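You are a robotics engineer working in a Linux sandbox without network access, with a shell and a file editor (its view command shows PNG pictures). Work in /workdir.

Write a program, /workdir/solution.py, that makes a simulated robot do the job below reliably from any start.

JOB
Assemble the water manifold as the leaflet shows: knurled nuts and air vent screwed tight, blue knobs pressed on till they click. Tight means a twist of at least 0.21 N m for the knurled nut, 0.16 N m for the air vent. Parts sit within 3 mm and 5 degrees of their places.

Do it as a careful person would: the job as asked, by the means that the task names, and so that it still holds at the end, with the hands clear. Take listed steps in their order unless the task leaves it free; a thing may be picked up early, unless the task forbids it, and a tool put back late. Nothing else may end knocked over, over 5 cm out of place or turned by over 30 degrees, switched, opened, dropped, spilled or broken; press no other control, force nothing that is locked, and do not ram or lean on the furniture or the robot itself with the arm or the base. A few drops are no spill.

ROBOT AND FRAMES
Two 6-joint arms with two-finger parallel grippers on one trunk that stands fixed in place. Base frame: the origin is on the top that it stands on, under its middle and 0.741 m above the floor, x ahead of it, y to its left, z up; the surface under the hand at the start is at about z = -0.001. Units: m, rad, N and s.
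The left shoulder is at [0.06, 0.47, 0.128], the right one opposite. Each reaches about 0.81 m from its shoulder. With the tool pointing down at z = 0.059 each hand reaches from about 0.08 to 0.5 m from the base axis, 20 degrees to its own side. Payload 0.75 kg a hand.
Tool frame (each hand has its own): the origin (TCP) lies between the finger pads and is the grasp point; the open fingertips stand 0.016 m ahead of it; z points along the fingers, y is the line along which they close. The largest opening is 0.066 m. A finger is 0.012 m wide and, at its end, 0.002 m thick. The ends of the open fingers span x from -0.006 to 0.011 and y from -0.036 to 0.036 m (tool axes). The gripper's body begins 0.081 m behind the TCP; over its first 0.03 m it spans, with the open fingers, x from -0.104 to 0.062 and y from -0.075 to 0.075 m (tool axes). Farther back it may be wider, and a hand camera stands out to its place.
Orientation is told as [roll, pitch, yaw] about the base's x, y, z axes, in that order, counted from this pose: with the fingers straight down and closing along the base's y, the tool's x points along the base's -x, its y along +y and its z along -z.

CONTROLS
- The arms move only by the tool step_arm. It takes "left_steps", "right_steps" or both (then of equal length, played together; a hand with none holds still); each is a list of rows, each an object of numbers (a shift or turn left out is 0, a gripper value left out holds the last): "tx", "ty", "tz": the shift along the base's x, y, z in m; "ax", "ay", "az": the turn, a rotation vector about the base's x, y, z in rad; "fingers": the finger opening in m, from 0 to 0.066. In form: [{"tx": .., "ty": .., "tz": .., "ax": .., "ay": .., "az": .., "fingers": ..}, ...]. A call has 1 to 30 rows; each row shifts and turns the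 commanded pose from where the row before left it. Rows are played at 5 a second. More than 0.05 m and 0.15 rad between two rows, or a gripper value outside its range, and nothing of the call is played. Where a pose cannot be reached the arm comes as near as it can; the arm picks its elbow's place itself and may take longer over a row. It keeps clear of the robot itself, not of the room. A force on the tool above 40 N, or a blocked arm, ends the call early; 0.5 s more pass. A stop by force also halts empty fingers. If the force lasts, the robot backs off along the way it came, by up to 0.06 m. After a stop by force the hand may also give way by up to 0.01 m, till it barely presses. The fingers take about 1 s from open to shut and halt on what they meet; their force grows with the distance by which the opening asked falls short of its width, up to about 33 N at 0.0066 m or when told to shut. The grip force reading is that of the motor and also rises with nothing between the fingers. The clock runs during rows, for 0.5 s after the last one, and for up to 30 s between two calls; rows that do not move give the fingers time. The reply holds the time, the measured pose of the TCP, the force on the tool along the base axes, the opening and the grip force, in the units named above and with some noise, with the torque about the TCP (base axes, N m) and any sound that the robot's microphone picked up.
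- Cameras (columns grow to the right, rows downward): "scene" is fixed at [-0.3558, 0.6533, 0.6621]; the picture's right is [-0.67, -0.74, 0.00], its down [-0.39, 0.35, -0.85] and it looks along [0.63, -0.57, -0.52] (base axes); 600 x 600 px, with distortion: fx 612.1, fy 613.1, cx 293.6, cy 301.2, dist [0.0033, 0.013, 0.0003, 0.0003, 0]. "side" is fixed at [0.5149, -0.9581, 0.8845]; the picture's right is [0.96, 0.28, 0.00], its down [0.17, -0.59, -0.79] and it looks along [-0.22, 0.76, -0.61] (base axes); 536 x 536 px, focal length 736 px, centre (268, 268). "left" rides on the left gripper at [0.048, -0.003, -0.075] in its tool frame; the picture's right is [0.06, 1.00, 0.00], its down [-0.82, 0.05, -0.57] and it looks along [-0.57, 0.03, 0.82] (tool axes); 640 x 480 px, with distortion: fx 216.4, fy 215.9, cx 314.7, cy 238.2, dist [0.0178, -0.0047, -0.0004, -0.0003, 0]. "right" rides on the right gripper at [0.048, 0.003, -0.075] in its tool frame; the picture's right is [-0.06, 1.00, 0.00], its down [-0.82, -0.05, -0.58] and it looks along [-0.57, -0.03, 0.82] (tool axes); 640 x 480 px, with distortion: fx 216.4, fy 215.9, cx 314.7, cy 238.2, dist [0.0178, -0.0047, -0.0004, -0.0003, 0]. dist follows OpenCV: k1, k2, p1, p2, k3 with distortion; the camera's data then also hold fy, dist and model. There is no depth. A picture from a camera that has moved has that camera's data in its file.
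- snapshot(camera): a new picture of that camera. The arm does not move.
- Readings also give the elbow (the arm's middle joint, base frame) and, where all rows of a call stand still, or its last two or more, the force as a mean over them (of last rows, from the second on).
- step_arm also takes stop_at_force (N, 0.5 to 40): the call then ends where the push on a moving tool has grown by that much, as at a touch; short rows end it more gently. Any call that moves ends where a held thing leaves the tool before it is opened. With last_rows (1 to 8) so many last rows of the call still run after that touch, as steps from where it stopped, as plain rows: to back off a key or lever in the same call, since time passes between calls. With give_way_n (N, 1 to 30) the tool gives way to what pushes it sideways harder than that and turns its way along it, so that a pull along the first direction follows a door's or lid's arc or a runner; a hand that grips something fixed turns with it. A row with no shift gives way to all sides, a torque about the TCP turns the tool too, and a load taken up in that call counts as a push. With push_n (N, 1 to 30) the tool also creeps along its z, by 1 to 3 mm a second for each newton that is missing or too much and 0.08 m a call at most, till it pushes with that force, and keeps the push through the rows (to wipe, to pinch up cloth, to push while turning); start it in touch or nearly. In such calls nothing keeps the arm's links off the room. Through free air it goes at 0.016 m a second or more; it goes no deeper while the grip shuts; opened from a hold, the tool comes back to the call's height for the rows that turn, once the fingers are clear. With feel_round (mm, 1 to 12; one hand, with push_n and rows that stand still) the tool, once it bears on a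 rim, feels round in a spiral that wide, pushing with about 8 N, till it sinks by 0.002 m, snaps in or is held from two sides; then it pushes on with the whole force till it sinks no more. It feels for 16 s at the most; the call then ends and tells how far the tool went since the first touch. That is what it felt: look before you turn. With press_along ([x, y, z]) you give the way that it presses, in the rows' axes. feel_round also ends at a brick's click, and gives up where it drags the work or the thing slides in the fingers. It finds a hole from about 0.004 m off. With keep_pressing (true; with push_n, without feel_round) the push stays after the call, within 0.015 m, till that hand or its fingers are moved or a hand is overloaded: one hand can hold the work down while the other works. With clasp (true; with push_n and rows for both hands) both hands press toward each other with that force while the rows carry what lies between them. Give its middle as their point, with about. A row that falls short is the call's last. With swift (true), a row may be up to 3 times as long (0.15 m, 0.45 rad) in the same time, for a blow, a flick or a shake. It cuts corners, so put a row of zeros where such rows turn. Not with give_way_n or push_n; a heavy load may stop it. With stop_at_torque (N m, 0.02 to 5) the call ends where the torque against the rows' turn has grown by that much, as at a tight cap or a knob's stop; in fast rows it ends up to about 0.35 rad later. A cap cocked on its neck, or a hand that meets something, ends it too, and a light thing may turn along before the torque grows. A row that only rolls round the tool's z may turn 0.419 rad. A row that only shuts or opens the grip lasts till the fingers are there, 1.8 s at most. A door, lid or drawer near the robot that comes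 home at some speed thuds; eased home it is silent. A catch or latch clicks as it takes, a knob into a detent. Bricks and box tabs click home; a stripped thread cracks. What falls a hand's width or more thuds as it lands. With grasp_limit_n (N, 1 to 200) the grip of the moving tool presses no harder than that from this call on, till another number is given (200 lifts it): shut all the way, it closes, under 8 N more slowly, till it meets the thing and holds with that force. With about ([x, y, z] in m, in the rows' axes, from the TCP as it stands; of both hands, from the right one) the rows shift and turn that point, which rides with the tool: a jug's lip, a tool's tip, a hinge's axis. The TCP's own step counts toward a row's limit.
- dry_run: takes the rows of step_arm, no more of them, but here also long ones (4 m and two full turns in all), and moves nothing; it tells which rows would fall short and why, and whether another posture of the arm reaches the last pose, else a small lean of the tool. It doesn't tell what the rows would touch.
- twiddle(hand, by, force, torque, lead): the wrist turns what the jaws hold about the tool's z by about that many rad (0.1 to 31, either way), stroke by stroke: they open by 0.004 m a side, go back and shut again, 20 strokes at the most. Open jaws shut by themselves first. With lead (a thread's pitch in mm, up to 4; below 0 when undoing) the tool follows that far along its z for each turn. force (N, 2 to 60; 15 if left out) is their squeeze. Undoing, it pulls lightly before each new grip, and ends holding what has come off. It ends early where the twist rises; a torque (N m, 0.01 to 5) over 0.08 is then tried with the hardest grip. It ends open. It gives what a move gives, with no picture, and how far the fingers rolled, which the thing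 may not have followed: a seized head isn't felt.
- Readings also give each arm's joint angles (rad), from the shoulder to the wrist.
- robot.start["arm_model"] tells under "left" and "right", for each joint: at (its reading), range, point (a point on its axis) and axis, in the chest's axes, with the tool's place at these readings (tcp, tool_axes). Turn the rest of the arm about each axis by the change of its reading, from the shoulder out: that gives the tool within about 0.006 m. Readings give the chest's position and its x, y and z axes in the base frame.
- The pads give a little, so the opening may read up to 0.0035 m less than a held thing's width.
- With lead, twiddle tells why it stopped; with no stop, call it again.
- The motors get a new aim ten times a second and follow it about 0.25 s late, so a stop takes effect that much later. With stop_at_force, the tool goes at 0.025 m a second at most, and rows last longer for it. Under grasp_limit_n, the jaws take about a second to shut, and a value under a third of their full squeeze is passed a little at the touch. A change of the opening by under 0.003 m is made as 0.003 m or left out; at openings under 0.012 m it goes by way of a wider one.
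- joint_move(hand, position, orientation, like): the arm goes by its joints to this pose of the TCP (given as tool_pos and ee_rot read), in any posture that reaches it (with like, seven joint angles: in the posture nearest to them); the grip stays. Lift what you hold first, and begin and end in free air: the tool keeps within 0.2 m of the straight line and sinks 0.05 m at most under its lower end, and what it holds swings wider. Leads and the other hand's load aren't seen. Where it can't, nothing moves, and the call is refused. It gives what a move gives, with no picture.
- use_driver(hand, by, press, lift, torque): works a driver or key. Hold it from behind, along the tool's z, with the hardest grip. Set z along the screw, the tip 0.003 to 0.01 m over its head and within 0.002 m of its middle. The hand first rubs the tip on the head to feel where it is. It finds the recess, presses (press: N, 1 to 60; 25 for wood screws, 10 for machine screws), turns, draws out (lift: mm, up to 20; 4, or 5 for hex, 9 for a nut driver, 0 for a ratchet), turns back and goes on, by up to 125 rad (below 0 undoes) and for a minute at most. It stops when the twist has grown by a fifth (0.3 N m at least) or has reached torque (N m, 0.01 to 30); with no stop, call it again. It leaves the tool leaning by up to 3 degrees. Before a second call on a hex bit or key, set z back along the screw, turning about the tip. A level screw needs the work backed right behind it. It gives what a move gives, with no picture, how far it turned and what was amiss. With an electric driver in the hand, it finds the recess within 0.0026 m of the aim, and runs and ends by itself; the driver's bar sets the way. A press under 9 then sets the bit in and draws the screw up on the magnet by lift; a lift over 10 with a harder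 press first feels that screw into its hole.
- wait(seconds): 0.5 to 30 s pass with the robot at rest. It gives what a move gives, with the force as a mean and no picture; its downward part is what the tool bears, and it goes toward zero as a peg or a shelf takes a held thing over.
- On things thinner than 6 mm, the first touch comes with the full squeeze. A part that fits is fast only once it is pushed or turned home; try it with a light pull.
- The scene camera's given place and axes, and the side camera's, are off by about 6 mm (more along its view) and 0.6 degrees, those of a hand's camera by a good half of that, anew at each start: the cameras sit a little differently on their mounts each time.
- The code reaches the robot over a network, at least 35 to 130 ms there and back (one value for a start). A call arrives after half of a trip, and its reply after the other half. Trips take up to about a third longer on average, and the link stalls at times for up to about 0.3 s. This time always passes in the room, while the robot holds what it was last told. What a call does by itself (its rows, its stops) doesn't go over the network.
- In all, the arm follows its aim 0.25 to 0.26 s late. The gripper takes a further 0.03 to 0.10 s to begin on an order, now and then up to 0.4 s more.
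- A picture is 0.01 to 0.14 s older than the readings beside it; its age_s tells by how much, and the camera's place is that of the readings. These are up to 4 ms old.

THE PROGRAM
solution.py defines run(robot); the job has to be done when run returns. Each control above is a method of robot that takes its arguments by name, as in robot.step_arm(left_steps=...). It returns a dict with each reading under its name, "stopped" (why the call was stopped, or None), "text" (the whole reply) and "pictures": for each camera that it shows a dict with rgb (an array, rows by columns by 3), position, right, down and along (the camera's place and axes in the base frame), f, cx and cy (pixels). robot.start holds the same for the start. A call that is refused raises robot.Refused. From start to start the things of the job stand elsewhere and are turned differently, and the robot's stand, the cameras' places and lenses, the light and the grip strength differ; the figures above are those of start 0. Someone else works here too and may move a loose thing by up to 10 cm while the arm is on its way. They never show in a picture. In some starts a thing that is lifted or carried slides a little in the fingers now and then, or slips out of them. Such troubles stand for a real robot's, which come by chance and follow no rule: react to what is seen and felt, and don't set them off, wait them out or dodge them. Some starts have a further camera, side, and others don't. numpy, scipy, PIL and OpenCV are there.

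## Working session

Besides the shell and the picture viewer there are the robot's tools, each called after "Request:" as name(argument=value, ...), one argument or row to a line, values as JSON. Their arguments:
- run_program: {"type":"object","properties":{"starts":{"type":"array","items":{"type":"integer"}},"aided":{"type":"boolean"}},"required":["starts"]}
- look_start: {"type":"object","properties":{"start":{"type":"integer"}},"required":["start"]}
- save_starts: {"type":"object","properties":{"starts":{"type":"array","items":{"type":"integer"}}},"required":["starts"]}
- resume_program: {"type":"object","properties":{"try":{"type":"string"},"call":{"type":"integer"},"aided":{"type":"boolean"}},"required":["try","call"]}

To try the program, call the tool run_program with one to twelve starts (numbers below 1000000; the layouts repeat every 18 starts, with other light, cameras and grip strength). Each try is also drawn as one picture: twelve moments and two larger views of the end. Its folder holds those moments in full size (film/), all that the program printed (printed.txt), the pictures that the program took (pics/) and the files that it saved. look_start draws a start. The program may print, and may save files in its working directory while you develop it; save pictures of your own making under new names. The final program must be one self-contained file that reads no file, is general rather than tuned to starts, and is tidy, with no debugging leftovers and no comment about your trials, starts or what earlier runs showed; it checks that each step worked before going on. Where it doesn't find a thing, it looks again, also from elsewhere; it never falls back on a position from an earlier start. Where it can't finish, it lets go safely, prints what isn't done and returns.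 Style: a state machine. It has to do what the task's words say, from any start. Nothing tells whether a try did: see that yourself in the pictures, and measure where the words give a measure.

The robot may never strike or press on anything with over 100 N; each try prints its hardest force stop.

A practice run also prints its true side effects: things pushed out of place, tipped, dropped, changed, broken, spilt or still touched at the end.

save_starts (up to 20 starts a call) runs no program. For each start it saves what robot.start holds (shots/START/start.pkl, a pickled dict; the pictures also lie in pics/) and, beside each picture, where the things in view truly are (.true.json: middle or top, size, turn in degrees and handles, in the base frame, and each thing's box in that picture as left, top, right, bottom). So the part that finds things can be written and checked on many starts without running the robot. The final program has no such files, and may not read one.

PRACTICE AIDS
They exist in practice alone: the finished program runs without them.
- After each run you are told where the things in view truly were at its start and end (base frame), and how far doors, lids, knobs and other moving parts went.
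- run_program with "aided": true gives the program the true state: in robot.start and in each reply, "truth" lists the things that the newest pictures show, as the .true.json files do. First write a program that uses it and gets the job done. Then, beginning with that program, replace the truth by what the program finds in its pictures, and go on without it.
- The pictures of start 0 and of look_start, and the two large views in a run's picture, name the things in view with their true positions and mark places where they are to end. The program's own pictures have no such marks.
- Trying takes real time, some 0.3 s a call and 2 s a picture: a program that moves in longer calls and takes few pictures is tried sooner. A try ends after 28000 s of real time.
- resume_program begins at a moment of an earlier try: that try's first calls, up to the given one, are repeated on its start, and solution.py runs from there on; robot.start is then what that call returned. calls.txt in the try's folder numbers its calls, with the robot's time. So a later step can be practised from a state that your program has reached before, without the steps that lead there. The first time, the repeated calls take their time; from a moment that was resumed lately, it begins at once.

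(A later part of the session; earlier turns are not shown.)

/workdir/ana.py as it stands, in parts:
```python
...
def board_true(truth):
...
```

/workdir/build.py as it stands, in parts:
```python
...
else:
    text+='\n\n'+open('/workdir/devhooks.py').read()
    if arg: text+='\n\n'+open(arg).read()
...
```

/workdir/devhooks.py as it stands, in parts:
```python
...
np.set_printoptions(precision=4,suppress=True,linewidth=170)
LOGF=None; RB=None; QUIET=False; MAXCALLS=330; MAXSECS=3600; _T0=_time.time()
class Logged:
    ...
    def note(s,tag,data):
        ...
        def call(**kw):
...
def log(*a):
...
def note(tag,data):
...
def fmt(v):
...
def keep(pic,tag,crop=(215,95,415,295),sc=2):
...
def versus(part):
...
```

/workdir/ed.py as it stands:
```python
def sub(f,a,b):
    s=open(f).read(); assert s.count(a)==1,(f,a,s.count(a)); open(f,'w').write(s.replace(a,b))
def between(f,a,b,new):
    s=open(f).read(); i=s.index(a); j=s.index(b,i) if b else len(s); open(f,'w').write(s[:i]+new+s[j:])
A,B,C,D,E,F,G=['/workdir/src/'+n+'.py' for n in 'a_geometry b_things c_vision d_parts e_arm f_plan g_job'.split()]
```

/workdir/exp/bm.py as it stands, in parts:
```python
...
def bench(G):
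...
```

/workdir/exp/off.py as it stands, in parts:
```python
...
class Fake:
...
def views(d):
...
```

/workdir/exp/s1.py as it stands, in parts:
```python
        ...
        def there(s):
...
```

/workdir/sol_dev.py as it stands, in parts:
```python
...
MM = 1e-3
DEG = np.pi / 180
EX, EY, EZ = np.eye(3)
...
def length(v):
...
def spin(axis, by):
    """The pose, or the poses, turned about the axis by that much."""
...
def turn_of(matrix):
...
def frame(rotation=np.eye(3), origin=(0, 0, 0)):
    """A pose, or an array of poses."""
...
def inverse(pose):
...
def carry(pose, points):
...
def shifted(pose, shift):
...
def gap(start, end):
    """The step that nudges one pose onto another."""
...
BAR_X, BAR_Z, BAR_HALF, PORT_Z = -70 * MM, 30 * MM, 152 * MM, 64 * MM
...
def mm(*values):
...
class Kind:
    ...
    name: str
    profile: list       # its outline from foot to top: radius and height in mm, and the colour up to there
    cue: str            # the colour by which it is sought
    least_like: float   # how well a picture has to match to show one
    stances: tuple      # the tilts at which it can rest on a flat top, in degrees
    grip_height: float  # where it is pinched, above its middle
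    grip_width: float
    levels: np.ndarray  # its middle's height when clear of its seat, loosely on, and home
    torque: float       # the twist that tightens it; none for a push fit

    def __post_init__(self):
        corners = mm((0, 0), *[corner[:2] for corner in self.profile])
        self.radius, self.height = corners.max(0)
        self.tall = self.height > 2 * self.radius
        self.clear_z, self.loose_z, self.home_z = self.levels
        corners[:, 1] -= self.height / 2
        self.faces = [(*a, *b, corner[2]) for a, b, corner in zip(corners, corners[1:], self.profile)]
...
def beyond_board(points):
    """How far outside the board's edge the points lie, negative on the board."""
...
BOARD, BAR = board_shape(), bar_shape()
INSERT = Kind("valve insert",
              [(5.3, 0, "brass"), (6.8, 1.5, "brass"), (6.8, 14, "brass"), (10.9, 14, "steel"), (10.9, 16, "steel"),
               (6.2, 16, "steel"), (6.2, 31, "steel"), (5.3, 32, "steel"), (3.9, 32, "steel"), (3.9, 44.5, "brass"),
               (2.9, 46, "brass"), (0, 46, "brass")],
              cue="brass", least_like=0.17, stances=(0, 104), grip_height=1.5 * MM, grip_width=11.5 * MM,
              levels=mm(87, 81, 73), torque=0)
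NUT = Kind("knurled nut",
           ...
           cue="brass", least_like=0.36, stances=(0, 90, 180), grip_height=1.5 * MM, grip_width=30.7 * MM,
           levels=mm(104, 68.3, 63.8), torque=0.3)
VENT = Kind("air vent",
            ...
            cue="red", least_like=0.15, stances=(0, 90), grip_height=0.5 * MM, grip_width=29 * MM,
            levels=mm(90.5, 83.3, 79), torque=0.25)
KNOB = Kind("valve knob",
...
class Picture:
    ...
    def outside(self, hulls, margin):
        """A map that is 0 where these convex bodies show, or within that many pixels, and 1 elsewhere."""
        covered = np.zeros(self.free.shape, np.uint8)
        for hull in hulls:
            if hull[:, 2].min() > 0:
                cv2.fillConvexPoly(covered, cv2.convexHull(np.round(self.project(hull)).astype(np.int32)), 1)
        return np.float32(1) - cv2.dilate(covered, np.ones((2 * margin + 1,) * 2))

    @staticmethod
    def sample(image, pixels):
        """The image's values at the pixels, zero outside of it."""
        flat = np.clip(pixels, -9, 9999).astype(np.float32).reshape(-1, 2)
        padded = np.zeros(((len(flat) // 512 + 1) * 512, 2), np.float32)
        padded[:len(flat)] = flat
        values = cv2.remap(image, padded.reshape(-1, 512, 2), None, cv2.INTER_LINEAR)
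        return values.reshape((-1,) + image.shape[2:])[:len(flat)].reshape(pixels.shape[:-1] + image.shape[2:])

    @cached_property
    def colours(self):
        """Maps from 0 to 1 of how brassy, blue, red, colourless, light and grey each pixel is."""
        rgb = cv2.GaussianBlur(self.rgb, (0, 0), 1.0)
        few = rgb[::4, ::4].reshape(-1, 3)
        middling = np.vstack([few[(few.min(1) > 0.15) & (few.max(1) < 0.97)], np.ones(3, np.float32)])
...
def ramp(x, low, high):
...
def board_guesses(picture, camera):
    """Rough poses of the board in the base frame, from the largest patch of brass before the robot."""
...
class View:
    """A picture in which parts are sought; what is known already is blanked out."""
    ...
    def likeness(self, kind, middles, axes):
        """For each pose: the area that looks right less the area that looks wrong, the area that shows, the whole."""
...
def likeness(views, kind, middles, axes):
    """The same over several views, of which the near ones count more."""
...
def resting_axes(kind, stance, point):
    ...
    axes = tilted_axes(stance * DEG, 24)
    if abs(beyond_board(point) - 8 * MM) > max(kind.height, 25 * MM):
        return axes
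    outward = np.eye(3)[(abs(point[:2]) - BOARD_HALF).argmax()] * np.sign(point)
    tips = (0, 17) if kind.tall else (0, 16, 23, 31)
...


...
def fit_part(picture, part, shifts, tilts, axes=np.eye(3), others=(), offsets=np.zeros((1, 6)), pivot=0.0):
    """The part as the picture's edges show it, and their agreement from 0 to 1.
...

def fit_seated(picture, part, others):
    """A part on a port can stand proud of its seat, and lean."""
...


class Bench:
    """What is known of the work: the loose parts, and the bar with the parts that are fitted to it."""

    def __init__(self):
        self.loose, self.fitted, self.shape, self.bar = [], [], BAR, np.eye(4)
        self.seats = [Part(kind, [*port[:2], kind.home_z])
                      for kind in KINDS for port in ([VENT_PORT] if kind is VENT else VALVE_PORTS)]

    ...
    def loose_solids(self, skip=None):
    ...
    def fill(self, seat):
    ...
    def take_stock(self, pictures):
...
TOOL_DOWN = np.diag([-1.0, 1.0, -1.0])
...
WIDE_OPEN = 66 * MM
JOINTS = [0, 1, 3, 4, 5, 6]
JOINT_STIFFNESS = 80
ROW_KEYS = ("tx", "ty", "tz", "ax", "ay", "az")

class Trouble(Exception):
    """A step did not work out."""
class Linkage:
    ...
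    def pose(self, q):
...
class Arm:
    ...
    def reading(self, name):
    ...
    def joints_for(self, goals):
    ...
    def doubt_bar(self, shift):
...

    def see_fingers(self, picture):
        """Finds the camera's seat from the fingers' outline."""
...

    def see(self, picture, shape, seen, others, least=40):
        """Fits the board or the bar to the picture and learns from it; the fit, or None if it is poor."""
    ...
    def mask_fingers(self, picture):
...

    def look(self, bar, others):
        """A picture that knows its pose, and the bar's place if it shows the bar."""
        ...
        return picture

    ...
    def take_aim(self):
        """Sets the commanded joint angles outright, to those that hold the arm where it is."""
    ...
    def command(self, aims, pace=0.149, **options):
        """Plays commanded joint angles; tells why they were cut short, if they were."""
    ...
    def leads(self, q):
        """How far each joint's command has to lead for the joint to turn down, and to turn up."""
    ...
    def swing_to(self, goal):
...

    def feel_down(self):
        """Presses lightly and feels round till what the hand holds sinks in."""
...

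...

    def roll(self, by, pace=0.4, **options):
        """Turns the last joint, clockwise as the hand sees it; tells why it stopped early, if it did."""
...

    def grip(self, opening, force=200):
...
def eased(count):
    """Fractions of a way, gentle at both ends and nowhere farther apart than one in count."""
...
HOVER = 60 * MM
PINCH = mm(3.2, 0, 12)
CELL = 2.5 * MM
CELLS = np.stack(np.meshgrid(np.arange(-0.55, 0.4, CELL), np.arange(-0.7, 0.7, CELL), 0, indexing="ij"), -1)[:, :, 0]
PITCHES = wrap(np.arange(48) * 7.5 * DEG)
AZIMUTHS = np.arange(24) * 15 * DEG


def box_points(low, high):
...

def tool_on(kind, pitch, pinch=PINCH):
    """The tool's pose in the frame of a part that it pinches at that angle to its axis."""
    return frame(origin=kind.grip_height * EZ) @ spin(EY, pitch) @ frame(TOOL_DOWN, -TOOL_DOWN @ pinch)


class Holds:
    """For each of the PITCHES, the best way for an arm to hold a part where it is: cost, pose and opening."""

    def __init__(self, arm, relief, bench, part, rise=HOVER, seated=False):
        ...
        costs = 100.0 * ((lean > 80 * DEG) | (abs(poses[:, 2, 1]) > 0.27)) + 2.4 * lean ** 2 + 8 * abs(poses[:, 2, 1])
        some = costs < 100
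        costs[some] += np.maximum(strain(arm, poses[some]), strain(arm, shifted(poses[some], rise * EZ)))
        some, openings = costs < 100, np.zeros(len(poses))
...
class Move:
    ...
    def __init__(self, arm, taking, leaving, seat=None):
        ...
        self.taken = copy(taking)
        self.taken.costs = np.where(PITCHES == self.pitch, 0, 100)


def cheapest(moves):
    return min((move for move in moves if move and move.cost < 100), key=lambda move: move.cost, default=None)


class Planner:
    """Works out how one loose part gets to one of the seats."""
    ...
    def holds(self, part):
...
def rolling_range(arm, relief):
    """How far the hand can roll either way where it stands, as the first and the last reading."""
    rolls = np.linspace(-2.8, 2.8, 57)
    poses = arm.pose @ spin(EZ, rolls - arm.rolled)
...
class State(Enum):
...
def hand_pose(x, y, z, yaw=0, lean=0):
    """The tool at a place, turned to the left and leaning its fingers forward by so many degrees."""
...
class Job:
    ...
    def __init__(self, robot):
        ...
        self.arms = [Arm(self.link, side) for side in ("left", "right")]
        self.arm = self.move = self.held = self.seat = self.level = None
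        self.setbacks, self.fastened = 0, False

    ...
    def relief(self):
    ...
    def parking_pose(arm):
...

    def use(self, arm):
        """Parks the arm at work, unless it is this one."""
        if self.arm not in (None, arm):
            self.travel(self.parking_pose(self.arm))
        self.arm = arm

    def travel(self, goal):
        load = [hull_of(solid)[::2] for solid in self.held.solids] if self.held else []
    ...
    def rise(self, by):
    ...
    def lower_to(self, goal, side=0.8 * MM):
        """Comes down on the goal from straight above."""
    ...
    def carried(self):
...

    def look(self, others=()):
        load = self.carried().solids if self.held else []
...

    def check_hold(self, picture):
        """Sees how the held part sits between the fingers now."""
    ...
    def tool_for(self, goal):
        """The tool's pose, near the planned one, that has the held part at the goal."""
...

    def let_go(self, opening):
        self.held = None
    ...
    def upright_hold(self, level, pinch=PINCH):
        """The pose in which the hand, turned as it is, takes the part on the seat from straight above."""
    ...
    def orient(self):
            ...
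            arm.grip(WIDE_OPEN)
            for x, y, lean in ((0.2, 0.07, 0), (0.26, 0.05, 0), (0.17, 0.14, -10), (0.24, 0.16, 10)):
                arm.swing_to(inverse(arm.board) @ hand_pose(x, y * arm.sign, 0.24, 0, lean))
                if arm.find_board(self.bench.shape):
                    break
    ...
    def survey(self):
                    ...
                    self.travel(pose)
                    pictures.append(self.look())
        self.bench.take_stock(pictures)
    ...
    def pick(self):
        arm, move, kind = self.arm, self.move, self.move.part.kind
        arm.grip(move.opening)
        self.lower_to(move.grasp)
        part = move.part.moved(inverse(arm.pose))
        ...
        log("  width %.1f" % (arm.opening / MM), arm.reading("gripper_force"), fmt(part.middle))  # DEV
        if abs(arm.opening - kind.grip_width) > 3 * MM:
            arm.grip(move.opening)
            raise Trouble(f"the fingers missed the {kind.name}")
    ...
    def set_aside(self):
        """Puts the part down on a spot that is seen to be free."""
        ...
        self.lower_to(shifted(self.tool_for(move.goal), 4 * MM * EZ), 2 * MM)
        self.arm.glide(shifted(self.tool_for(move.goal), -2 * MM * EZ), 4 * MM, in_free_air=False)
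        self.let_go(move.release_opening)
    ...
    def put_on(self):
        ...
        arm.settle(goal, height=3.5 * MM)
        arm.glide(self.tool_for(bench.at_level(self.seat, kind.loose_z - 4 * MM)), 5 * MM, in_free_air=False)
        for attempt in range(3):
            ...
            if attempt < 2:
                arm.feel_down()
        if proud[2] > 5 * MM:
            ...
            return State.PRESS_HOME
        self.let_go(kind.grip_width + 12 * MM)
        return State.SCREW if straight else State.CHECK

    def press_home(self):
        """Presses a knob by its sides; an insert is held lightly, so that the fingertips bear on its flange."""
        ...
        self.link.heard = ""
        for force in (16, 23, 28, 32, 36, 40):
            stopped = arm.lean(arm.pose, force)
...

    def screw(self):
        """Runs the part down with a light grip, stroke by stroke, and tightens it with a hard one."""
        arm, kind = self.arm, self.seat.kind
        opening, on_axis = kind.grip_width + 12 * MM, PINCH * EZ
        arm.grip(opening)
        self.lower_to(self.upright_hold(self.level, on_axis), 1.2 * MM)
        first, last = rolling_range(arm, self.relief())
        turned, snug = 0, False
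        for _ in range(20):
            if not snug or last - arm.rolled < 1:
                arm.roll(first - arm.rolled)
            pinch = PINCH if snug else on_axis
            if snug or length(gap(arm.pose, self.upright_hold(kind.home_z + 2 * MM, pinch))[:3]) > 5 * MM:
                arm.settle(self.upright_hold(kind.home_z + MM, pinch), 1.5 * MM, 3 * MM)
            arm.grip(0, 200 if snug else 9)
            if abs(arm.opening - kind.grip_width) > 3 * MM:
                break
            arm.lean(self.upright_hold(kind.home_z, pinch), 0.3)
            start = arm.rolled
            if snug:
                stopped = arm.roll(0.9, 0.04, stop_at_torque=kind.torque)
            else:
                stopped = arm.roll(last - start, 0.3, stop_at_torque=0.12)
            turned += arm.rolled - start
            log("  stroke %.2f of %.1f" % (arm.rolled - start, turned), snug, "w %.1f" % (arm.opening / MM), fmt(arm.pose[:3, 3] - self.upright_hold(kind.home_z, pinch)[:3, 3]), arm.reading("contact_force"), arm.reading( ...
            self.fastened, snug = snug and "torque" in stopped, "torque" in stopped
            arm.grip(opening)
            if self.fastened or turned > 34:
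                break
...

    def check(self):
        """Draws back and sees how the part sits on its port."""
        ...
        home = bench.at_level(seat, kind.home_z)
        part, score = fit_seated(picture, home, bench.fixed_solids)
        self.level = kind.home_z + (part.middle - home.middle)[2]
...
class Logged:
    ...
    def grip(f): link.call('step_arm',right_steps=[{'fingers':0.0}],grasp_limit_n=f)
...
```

```bash
cd /workdir
python3 - <<'EOF'
from ed import *
# ---- arm
sub(E,'JOINT_STIFFNESS = 80\n','')
between(E,'    def feel_down(self):','    def roll(self','''    def press(self, force, rows=12, **options):
        """Presses straight down for a while, and eases off."""
        still = {self.side + "_steps": [{"tz": 0.0}] * rows}
        self.link.call("step_arm", **still, push_n=force, press_along=[0, 0, -1], **options)
        self.take_aim()

    def rest_at(self, pose):
        """Commands the pose midway in the joints' play, so that the hand stays there while it rolls."""
        q = np.r_[self.joints_for(pose)[:5], self.q[5]]
        change = q + self.leads(q).mean(0) - self.aim
        self.command(self.aim + np.outer(np.r_[eased(abs(change).max() / 0.03), 1], change))

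''')
sub(E,'''    def see_fingers(self, picture):''','''    def expect_bar(self, bar):
        """Takes over a place of the bar that differs from its own belief."""
        errors = np.r_[(carry(bar, BAR_X * EX) - BAR_X * EX)[:2], turn_of(bar[:3, :3])[2]]
        if length((errors - self.errors[18:]) * [1, 1, 0.15]) > 5 * MM:
            self.errors = np.r_[self.errors[:18], errors]
            self.doubt_bar(6 * MM)

    def see_fingers(self, picture):''')
sub(E,'''    def look(self, bar, others):''','''    def find_bar(self, bar):
        """Searches a new picture for a bar that has left its place on the board."""
        picture, before = self.link.picture(self.side), self.errors
        self.mask_fingers(picture)
        for guess in board_guesses(picture, self.board @ self.pose @ self.mount):
            self.expect_bar(inverse(self.board) @ guess)
            if self.see(picture, bar, self.bar_in_camera, (), 150):
                return True
        self.errors = before
        return False

    def look(self, bar, others):''')
# ---- parts
sub(D,'''    if abs(beyond_board(point) - 8 * MM) > max(kind.height, 25 * MM):
''','''    if abs(beyond_board(point) - 8 * MM) > max(kind.height, 25 * MM) or (kind.tall and stance == 0):
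''')
between(D,'def fit_seated(','class Bench','''def fit_seated(picture, home, others):
    """The part as it sits on its port, where it can stand proud and lean; None if it is not there."""
    offsets = [np.r_[0, 0, z, 0, 0, 0] for z in mm(0, 4, 8, 12, 17)]
    part, score = fit_part(picture, home, mm(0.15, 0.15, 8), 2.5 * DEG, others=others, offsets=offsets,
                           pivot=7 * MM - home.kind.height / 2)
    right, shows, _ = View(picture, []).likeness(part.kind, part.middle[None], part.axis[None])[:, 0]
    log("  CHECK", part.kind.name, "%.2f like %.2f up %.1f" % (score, right / max(shows, 1), (part.middle - home.middle)[2] / MM), round(part.tilt / DEG), versus(part))  # DEV
    return part if score > 0.43 and right > 0.05 * shows else None


''')
sub(D,'''        self.loose, self.fitted, self.shape, self.bar = [], [], BAR, np.eye(4)
''','''        self.loose, self.fitted, self.missed_grasps, self.shape, self.bar = [], [], [], BAR, np.eye(4)
''')
sub(B,'levels=mm(87, 81, 73)','levels=mm(87, 80.7, 73.3)')
sub(B,'levels=mm(90.5, 83.3, 79), torque=0.25','levels=mm(90.5, 82.7, 78), torque=0.27')
sub(B,'levels=mm(104, 68.3, 63.8), torque=0.3)','levels=mm(104, 68.3, 64), torque=0.32)')
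sub(B,"# the twist that tightens it; none for a push fit","# the wrist's reading at which it is well tight; none for a push fit")
# ---- plan
between(F,'def tool_on(','class Holds','''def tool_on(kind, pitch, pinch=PINCH):
    """The tool's pose in the frame of a part that it pinches at that angle to its axis."""
    off_flange = (kind is INSERT) * 4 * MM * ramp(abs(pitch), 0, 90 * DEG)
    return shifted(spin(EY, pitch) @ frame(TOOL_DOWN, -TOOL_DOWN @ pinch), (kind.grip_height + off_flange) * EZ)


''')
sub(F,'''        some = costs < 100
        costs[some] += np.maximum''','''        costs += (kind is INSERT) * np.tile(np.interp(abs(PITCHES) / DEG, (97, 113, 119), (0, 2, 100)), len(AZIMUTHS))
        for missed in bench.missed_grasps:
            costs += 5 * (np.linalg.norm((poses - missed) * [1, 1, 1, 15], axis=(1, 2)) < 0.6)
        some = costs < 100
        costs[some] += np.maximum''')
sub(F,'''        self.taken.costs = np.where(PITCHES == self.pitch, 0, 100)
''','''        self.taken.costs = np.where(PITCHES == self.pitch, 0, 100)

    def turn_back(self):
        """Makes the move end where it began."""
        self.seat, self.goal, self.release, self.release_opening = None, self.part, self.grasp, self.opening
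''')
sub(F,'rolls = np.linspace(-2.8, 2.8, 57)','rolls = np.linspace(-2.7, 2.7, 55)')
sub(F,'PINCH = mm(3.2, 0, 12)\n','PINCH, ROLLING_PINCH = mm(3.2, 0, 12), mm(0, 0, 12)\n')
# ---- job
between(G,'    def look(self, others=()):','    def check_hold','''    def look(self):
        load = self.carried().solids if self.held else []
        picture = self.arm.look(self.bench.shape, self.bench.loose_solids() + load)
        if picture.bar is not None:
            self.bench.bar = picture.bar
        note("cam", (self.arm.side, picture.camera, self.arm.mount, self.bench.bar, len(self.bench.fitted)))  # DEV
        return picture

    def look_at_bar(self):
        """A picture that shows the bar; if it has left its place, seeks it from above before it complains."""
        arm = self.arm
        for _ in range(2):
            picture = self.look()
            if picture.bar is not None:
                return picture
            keep(picture, "nobar", None, 1)  # DEV
            arm.doubt_bar(4 * MM)
        for lookout in self.lookouts(arm):
            self.travel(lookout)
            if arm.find_bar(self.bench.shape):
                self.bench.bar = arm.bar
                break
        raise Trouble("the bar is not where it was")

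''')
sub(G,'''    def use(self, arm):''','''    @staticmethod
    def lookouts(arm):
        """Poses from which the hand's camera takes in the whole bar."""
        return [inverse(arm.board) @ hand_pose(x, y * arm.sign, 0.24, 0, lean)
                for x, y, lean in ((0.2, 0.07, 0), (0.26, 0.05, 0), (0.17, 0.14, -10), (0.24, 0.16, 10))]

    def use(self, arm):''')
sub(G,'''            self.travel(self.parking_pose(self.arm))
        self.arm = arm
''','''            self.travel(self.parking_pose(self.arm))
            arm.expect_bar(self.arm.bar)
        self.arm = arm
''')
sub(G,"if self.arm not in (None, arm):","if self.arm is not arm:")
sub(G,'''            for x, y, lean in ((0.2, 0.07, 0), (0.26, 0.05, 0), (0.17, 0.14, -10), (0.24, 0.16, 10)):
                arm.swing_to(inverse(arm.board) @ hand_pose(x, y * arm.sign, 0.24, 0, lean))
''','''            for lookout in self.lookouts(arm):
                arm.swing_to(lookout)
''')
sub(G,"pictures.append(self.look())","pictures.append(self.look() if pictures else self.look_at_bar())")
sub(G,'''            arm.grip(move.opening)
            raise Trouble(f"the fingers missed''','''            self.bench.missed_grasps.append(move.grasp)
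            arm.grip(move.opening)
            raise Trouble(f"the fingers missed''')
sub(G,"shifted(self.tool_for(move.goal), -2 * MM * EZ)","shifted(self.tool_for(move.goal), -0.5 * MM * EZ)")
sub(G,"kind.loose_z - 4 * MM","kind.loose_z - 1.5 * MM")
sub(G,"arm.feel_down()","arm.press(4, 6, feel_round=3)")
between(G,'        for force in (16, 23, 28','        self.let_go(kind.grip_width + 12 * MM)\n        return State.CHECK\n\n    def screw','''        for force in (25 + 5 * bool(self.setbacks),) if kind is INSERT else (22, 27, 30):
            arm.press(force)
            log("  press", force, fmt(arm.pose[:3, 3] - self.upright_hold(kind.home_z)[:3, 3]), self.link.heard)  # DEV
            if "snap" in self.link.heard:
                break
        self.fastened = kind is INSERT or "snap" in self.link.heard or self.level < kind.home_z + MM
''')
between(G,'    def screw(self):','    def check(self):','''    def screw(self):
        """Runs the part down stroke by stroke and tightens it; one that bound too high is first backed off."""
        arm, kind = self.arm, self.seat.kind
        opening = kind.grip_width + 12 * MM
        arm.grip(opening)
        self.lower_to(self.upright_hold(self.level, ROLLING_PINCH), 1.2 * MM)
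        first, last = rolling_range(arm, self.relief())
        strokes = [(first, last, kind.home_z, 18, 0.1)] * int(36 / max(last - first, 1) + 1)
        if self.fastened:
            strokes.insert(0, (last, first, kind.loose_z, 200, 0.4))
        self.fastened = False
        for start, end, level, force, torque in strokes:
            arm.roll(start - arm.rolled)
            arm.grip(0, force)
            if not self.holds(kind):
                break
            hold = self.upright_hold(level, ROLLING_PINCH)
            arm.rest_at(hold)
            stopped = arm.roll(end - arm.rolled, 0.25, stop_at_torque=torque)
            log("  stroke %.2f" % (arm.rolled - start), stopped[-70:-45], "w %.1f" % (arm.opening / MM), fmt(arm.pose[:3, 3] - hold[:3, 3]), arm.reading("contact_force"), arm.reading("wrist_torque")[2])  # DEV
            self.fastened = "torque" in stopped and end > start and self.tighten(kind.torque)
            if self.fastened or not self.holds(kind) or length(gap(arm.pose, hold)[:2]) > 4 * MM:
                break
            arm.grip(opening)
        arm.grip(opening)
        return State.CHECK

''')
sub(G,'''    def let_go(self, opening):''','''    def holds(self, kind):
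        return abs(self.arm.opening - kind.grip_width) < 3 * MM

    def tighten(self, torque):
        """Turns on in small steps with the hardest grip, till the wrist has read that twist twice running."""
        arm, twists = self.arm, [0]
        arm.grip(0)
        while min(twists[-2:]) < torque and len(twists) < 14 and not arm.roll(0.025):
            twists.append(arm.reading("wrist_torque")[2])
        log("  tighten", *twists[1:], "w %.1f" % (arm.opening / MM))  # DEV
        return min(twists[-2:]) >= torque

    def let_go(self, opening):''')
sub(G,'''        if abs(arm.opening - kind.grip_width) > 3 * MM:
            self.bench.missed''','''        if not self.holds(kind):
            self.bench.missed''')
between(G,'        part, score = fit_seated(','\n\ndef run','''        part = fit_seated(picture, home, bench.fixed_solids)
        keep(picture, "check")  # DEV
        if not part:
            self.seat = None
            raise Trouble(f"the {kind.name} is not on its port")
        self.level = kind.home_z + (part.middle - home.middle)[2]
        if self.fastened and self.level < (kind.home_z + kind.loose_z) / 2 and part.tilt < 5 * DEG:
            bench.fill(seat)
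            self.setbacks = 0
            return State.CHOOSE
        self.setbacks += 1
        return State.SCREW if kind.torque else State.PRESS_HOME

    def recover(self):
        """Tries again with what the hand still holds, now and then from a fresh grasp; else looks anew."""
        arm = self.arm
        if self.held and self.holds(self.held.kind):
            self.rise(20 * MM)
            if self.setbacks % 3 == 0:
                self.move.turn_back()
            return State.PUT_ON if self.move.seat else State.SET_ASIDE
        if self.held:
            self.seat = None
        self.let_go(min(max(arm.opening + 10 * MM, 30 * MM), WIDE_OPEN))
        if self.seat:
            return State.CHECK
        if arm.pose[2, 3] < 0.06:
            self.rise(50 * MM)
        return State.SURVEY

    def retreat(self):
        """Puts back what the hand holds and takes the hand clear."""
        if self.held:
            self.move.turn_back()
            self.set_aside()
        self.travel(self.parking_pose(self.arm))
        return State.END
''')
sub(G,"        self.arm = self.move = self.held = self.seat = self.level = None\n","        self.arm = self.arms[0]\n        self.move = self.held = self.seat = self.level = None\n")
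sub('/workdir/devhooks.py','MAXCALLS=330; MAXSECS=3600','MAXCALLS=1500; MAXSECS=5400')
EOF
python3 build.py; export OMP_NUM_THREADS=1; cat exp/t3.py | head -30; (timeout 500 python3 exp/t6.py > /tmp/t6.txt 2>&1 &) ; timeout 500 python3 exp/t3.py 2>&1 | cut -c1-170 | tail -30
```

```text
1832 lines
from off import *
import glob,time
sol_dev.QUIET='-v' not in sys.argv; Q=[]
for d in [a for a in sys.argv[1:] if a[0]!='-']:
    V=list(views(d)); start=V[0][0]; t=time.time(); W=[View(p,BAR.solids) for _,p in V]; t1=time.time()-t
    P=find_parts(W); T=truths(start); print(d,len(P),'t %.1f %.1f'%(t1,time.time()-t)); used=set()
    for p in P:
        i=int(np.argmin([length(p.middle-c[1]) for c in T])); k,c,tilt,_=T[i]; ok=k is p.kind and length(c-p.middle)<.004 and abs(tilt-p.tilt/DEG)<12
        if k is p.kind and length(c-p.middle)<.02: used.add(i)
        if not ok or '-v' in sys.argv: print('  ','ok ' if ok else 'BAD',p.kind.name,fmt(p.middle),'%d'%(p.tilt/DEG),'|',k.name[-4:],tilt,fmt(p.middle-c),p.info)
        if ok: Q.append((k.name,float(p.info.split()[3]),p.rival[0],length(c-p.middle)/MM))
    for i in set(range(len(T)))-used: print('   MISS',T[i][0].name,fmt(T[i][1]),T[i][2])
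for k in KINDS: print(k.name,np.percentile([q[1:] for q in Q if q[0]==k.name] or [[0]*3],[0,10,50,90,100],axis=0).T.round(2).tolist())
valve insert [[0.0, 0.0, 0.0, 0.0, 0.0], [0.0, 0.0, 0.0, 0.0, 0.0], [0.0, 0.0, 0.0, 0.0, 0.0]]
knurled nut [[0.0, 0.0, 0.0, 0.0, 0.0], [0.0, 0.0, 0.0, 0.0, 0.0], [0.0, 0.0, 0.0, 0.0, 0.0]]
air vent [[0.0, 0.0, 0.0, 0.0, 0.0], [0.0, 0.0, 0.0, 0.0, 0.0], [0.0, 0.0, 0.0, 0.0, 0.0]]
valve knob [[0.0, 0.0, 0.0, 0.0, 0.0], [0.0, 0.0, 0.0, 0.0, 0.0], [0.0, 0.0, 0.0, 0.0, 0.0]]
```

```bash
cd /workdir && export OMP_NUM_THREADS=1; cat /tmp/t6.txt | cut -c1-200 | tail -5; cat exp/t6.py; timeout 500 python3 exp/t3.py runs/016_* 2>&1 | cut -c1-170 | tail -40
```

```text
from off import *
import time,pickle,os
sol_dev.QUIET=True
def show(m): 
    return '%s %s %s t%d -> %s cost %.1f pitch %d lean %d/%d open %d'%(m.arm.side[0],m.part.kind.name[-6:],fmt(m.part.middle),m.part.tilt/DEG,'seat %d'%(m.seat.middle[1]/MM) if m.seat else 'ASIDE '+fmt(m.goal.middle),m.cost,m.pitch/DEG,angle(-EZ,m.grasp[:3,2])/DEG,angle(-EZ,m.release[:3,2])/DEG,m.opening/MM)
for d in sys.argv[1:]:
    f=Fake(d); arms=list(f.arms.values()); b=Bench(); b.take_stock([p for _,p in views(d)]); print(d,len(b.loose),round(arms[0].linkage.span,3)); t=time.time()
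    for a in arms: a.first_board=ana.board_true(f.start['truth'])
    for step in range(30):
        if not b.open_seats: break
        kind=b.open_seats[0].kind; seats=[s for s in b.open_seats if s.kind is kind]; parts=[p for p in b.loose if p.kind is kind]
        M=[Planner(b,arms,p,seats).best_move() for p in parts]
        m=min(filter(None,M),key=lambda m:m.rank,default=None)
        if not m: print('  STUCK',kind.name,[fmt(p.middle) for p in parts]); b.loose.remove(parts[0]); b.fill(seats[0]); continue
        if m.cost>14 or (m.pitch and m.part.kind.tall): print('  ',show(m))
        b.loose.remove(m.part)
        if m.seat: b.fill(m.seat)
        else: b.loose.append(m.goal)
    print('  steps',step,'t %.0f'%(time.time()-t))
runs/016_start18 13 t 0.5 4.2
runs/016_start20 13 t 0.5 2.6
runs/016_start21 13 t 0.4 2.3
runs/016_start23 13 t 0.4 2.6
runs/016_start24 13 t 0.4 2.3
runs/016_start28 13 t 0.4 2.4
runs/016_start29 13 t 0.4 2.4
runs/016_start30 13 t 0.4 2.5
runs/016_start31 13 t 0.4 2.4
   BAD valve insert [-91.4 232.3 23.0] 0 | sert 0 [2.6 3.3 1.0] brass 107 q 0.42 shows 0.70 rival 0.03 valve insert 120
runs/016_start32 13 t 0.4 2.6
valve insert [[0.3, 0.33, 0.41, 0.62, 0.67], [-2.18, -1.51, -0.25, 0.13, 0.36], [0.11, 0.49, 1.35, 2.02, 2.72]]
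knurled nut [[0.45, 0.61, 0.76, 0.83, 0.9], [0.64, 0.67, 0.78, 0.92, 0.95], [0.38, 0.57, 0.98, 2.49, 3.29]]
air vent [[0.31, 0.36, 0.46, 0.51, 0.55], [-1.76, -1.21, -0.39, -0.0, 0.15], [0.79, 0.81, 1.84, 2.16, 2.37]]
valve knob [[0.65, 0.7, 0.82, 0.92, 0.96], [0.56, 0.6, 0.67, 0.74, 0.82], [0.59, 0.66, 0.93, 1.7, 2.05]]
```

```bash
cd /workdir && export OMP_NUM_THREADS=1; timeout 550 python3 exp/t6.py runs/016_* 2>&1 | cut -c1-150 | tail -70
```

```text
runs/016_start18 13 0.606
   l insert [84.2 196.7 23.0] t0 -> ASIDE [77.5 -85.0 23.0] cost 9.8 pitch 29 lean 29/29 open 29
   r r vent [-165.9 -201.2 10.4] t106 -> seat -136 cost 9.8 pitch 59 lean 47/59 open 47
  steps 14 t 5
runs/016_start20 13 0.606
  STUCK valve insert ['[-209.6 -42.4 0.9]']
   l ed nut [153.4 124.0 7.2] t31 -> ASIDE [27.5 170.0 8.0] cost 14.2 pitch 37 lean 6/37 open 48
  steps 16 t 8
runs/016_start21 13 0.606
   l insert [-213.6 250.8 0.9] t104 -> seat 100 cost 11.1 pitch 67 lean 36/67 open 29
   r r vent [125.2 -231.5 15.0] t90 -> seat -136 cost 8.9 pitch 45 lean 45/45 open 47
  steps 16 t 6
runs/016_start23 13 0.606
   l ed nut [165.1 5.7 3.8] t15 -> ASIDE [50.0 127.5 8.0] cost 15.3 pitch -37 lean 21/37 open 48
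  steps 16 t 6
runs/016_start24 13 0.606
   l insert [-201.8 253.5 0.9] t104 -> seat 100 cost 11.2 pitch 67 lean 36/67 open 29
   l insert [139.6 90.9 23.0] t0 -> ASIDE [45.0 -22.5 23.0] cost 8.8 pitch -14 lean 14/14 open 29
   l ed nut [160.5 237.1 5.1] t23 -> ASIDE [7.5 12.5 8.0] cost 17.6 pitch 29 lean 7/29 open 48
   r r vent [-243.1 -126.9 7.0] t89 -> seat -136 cost 10.1 pitch 59 lean 33/59 open 47
  steps 15 t 5
runs/016_start28 13 0.606
   l insert [-205.5 133.5 0.9] t104 -> seat 100 cost 10.8 pitch 67 lean 36/67 open 29
   r r vent [-141.9 -252.7 15.0] t89 -> seat -136 cost 13.7 pitch 67 lean 22/67 open 47
  steps 15 t 6
runs/016_start29 13 0.606
   r insert [-161.6 80.9 15.0] t0 -> ASIDE [32.5 -92.5 23.0] cost 13.0 pitch 22 lean 22/22 open 29
   l insert [-216.5 213.2 0.9] t104 -> seat 100 cost 11.5 pitch 67 lean 36/67 open 29
   r r vent [192.8 -210.8 8.8] t98 -> ASIDE [52.5 -90.0 15.0] cost 17.3 pitch -97 lean 14/7 open 47
   r r vent [52.5 -90.0 15.0] t89 -> seat -136 cost 7.8 pitch 52 lean 37/52 open 47
  steps 18 t 9
runs/016_start30 13 0.606
   l insert [-206.0 226.4 0.9] t104 -> seat 100 cost 11.0 pitch 67 lean 36/67 open 29
  steps 15 t 6
runs/016_start31 13 0.606
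   l insert [-203.7 240.1 0.9] t104 -> seat 100 cost 10.9 pitch 67 lean 36/67 open 29
   r r vent [117.5 -252.1 15.0] t89 -> seat -136 cost 8.9 pitch 59 lean 30/59 open 47
  steps 13 t 4
runs/016_start32 13 0.606
   l insert [-213.4 199.9 0.9] t104 -> seat 100 cost 11.2 pitch 67 lean 36/67 open 29
   r r vent [96.8 -224.2 15.0] t89 -> seat -136 cost 7.9 pitch 52 lean 37/52 open 47
  steps 14 t 4
```

```bash
cd /workdir && export OMP_NUM_THREADS=1; ./sl.sh 018_start20 0 60 | head -14; cat > /tmp/p.py <<'EOF'
import sys; sys.path.insert(0,'/workdir/exp')
from off import *
sol_dev.QUIET=True
d='runs/016_start20'
f=Fake(d); arms=list(f.arms.values()); b=Bench(); b.take_stock([p for _,p in views(d)])
for a in arms: a.first_board=ana.board_true(f.start['truth'])
p=[p for p in b.loose if p.kind is INSERT and p.tilt>1][0]; print(p.middle,p.axis,carry(arms[0].board,p.middle))
real=np.interp
for off in (0,2,4):
  def tool_on(kind,pitch,pinch=PINCH):
    return shifted(spin(EY, pitch) @ frame(TOOL_DOWN, -TOOL_DOWN @ pinch), (kind.grip_height + off*MM*ramp(abs(pitch), 0, 90 * DEG)) * EZ)
  sol_dev.tool_on=tool_on; np.interp=lambda x,a,b:0*x
  pl=Planner(b,arms,p,b.seats[:4])
  for a,h in pl.holds(p).items(): print(off,a.side,[(round(x/DEG),round(c,1)) for x,c in zip(PITCHES,h.costs) if c<100])
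EOF
python3 /tmp/p.py | sed 's/np.float64//g'
```

```text
0 == ORIENT t0 real 0 cpu 0
8 == SURVEY t18 real 16 cpu 1
21 move r insert [-209.1 -42.1 0.5] t104 -> ASIDE [-210.0 -110.0 0.5] cost 25.6 pitch -112 lean 16/8 open 29
24 again 0.64 err[-1.7 1.1 -0.5] t104/104 err[-0.9 1.4 -0.5] t104/104 brass 272 q 0.69 shows 1.00 rival 0.53 knurled nut 90
30 width 11.5 31.5 [5.2 1.2 13.1]
31 == SET_ASIDE t71 real 68 cpu 6
34 held 0.53 [8.8 0.3 11.7] change [3.6 0.3 -1.4] -2.2 err[-1.3 0.6 -0.8] t102/98
41 move r insert [-37.5 -210.0 8.5] t104 -> seat -80 cost 14.4 pitch -75 lean 29/75 open 29
44 again 0.53 err[-0.9 -0.1 -0.5] t104/104 err[-1.6 -0.6 -0.4] t104/104 brass 222 q 0.68 shows 1.00 rival 0.28 valve insert 0
51 width 11.5 31.0 [5.4 0.1 10.6]
55 held 0.64 [6.0 -0.0 9.0] change [0.6 -0.0 -1.6] 1.6 err[-0.0 -0.6 -0.4] t2/1
[-0.2096 -0.0424  0.0009] [-0.9685  0.059  -0.2419] [ 0.0733 -0.0576  0.0059]
0 left [(-128, (11.2)), (-120, (11.3))]
0 right [(-128, (9.8)), (-120, (9.5))]
2 left [(-128, (14.2)), (-120, (11.3))]
2 right [(-128, (12.8)), (-120, (9.5))]
4 left [(-128, (14.2)), (-120, (14.3))]
4 right [(-128, (12.8)), (-120, (12.5))]
```

```bash
cd /workdir && export OMP_NUM_THREADS=1; python3 - <<'EOF'
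from ed import *
sub(F,"(kind is INSERT) * 4 * MM * ramp(abs(pitch), 0, 90 * DEG)","(kind is INSERT) * 1.3 * MM * pitch ** 2")
sub(F,"""        costs += (kind is INSERT) * np.tile(np.interp(abs(PITCHES) / DEG, (97, 113, 119), (0, 2, 100)), len(AZIMUTHS))
""","""        costs += (kind is INSERT) * np.tile(FLANGE_IN_THE_WAY, len(AZIMUTHS))
""")
sub(F,"AZIMUTHS = np.arange(24) * 15 * DEG\n","AZIMUTHS = np.arange(24) * 15 * DEG\nFLANGE_IN_THE_WAY = np.interp(PITCHES / DEG, (-134, -128, -97, 83, 91, 97), (100, 8, 0, 0, 3, 100))\n")
EOF
python3 build.py; timeout 550 python3 exp/t6.py runs/016_start20 2>&1 | cut -c1-150 | tail
```

```text
1833 lines
runs/016_start20 13 0.606
   l insert [-209.6 -42.4 0.9] t104 -> ASIDE [67.5 155.0 8.9] cost 46.5 pitch -120 lean 21/16 open 29
   l insert [67.5 155.0 8.9] t104 -> seat 100 cost 14.4 pitch -75 lean 29/75 open 29
   l ed nut [153.4 124.0 7.2] t31 -> ASIDE [27.5 170.0 8.0] cost 14.2 pitch 37 lean 6/37 open 48
  steps 17 t 7
```

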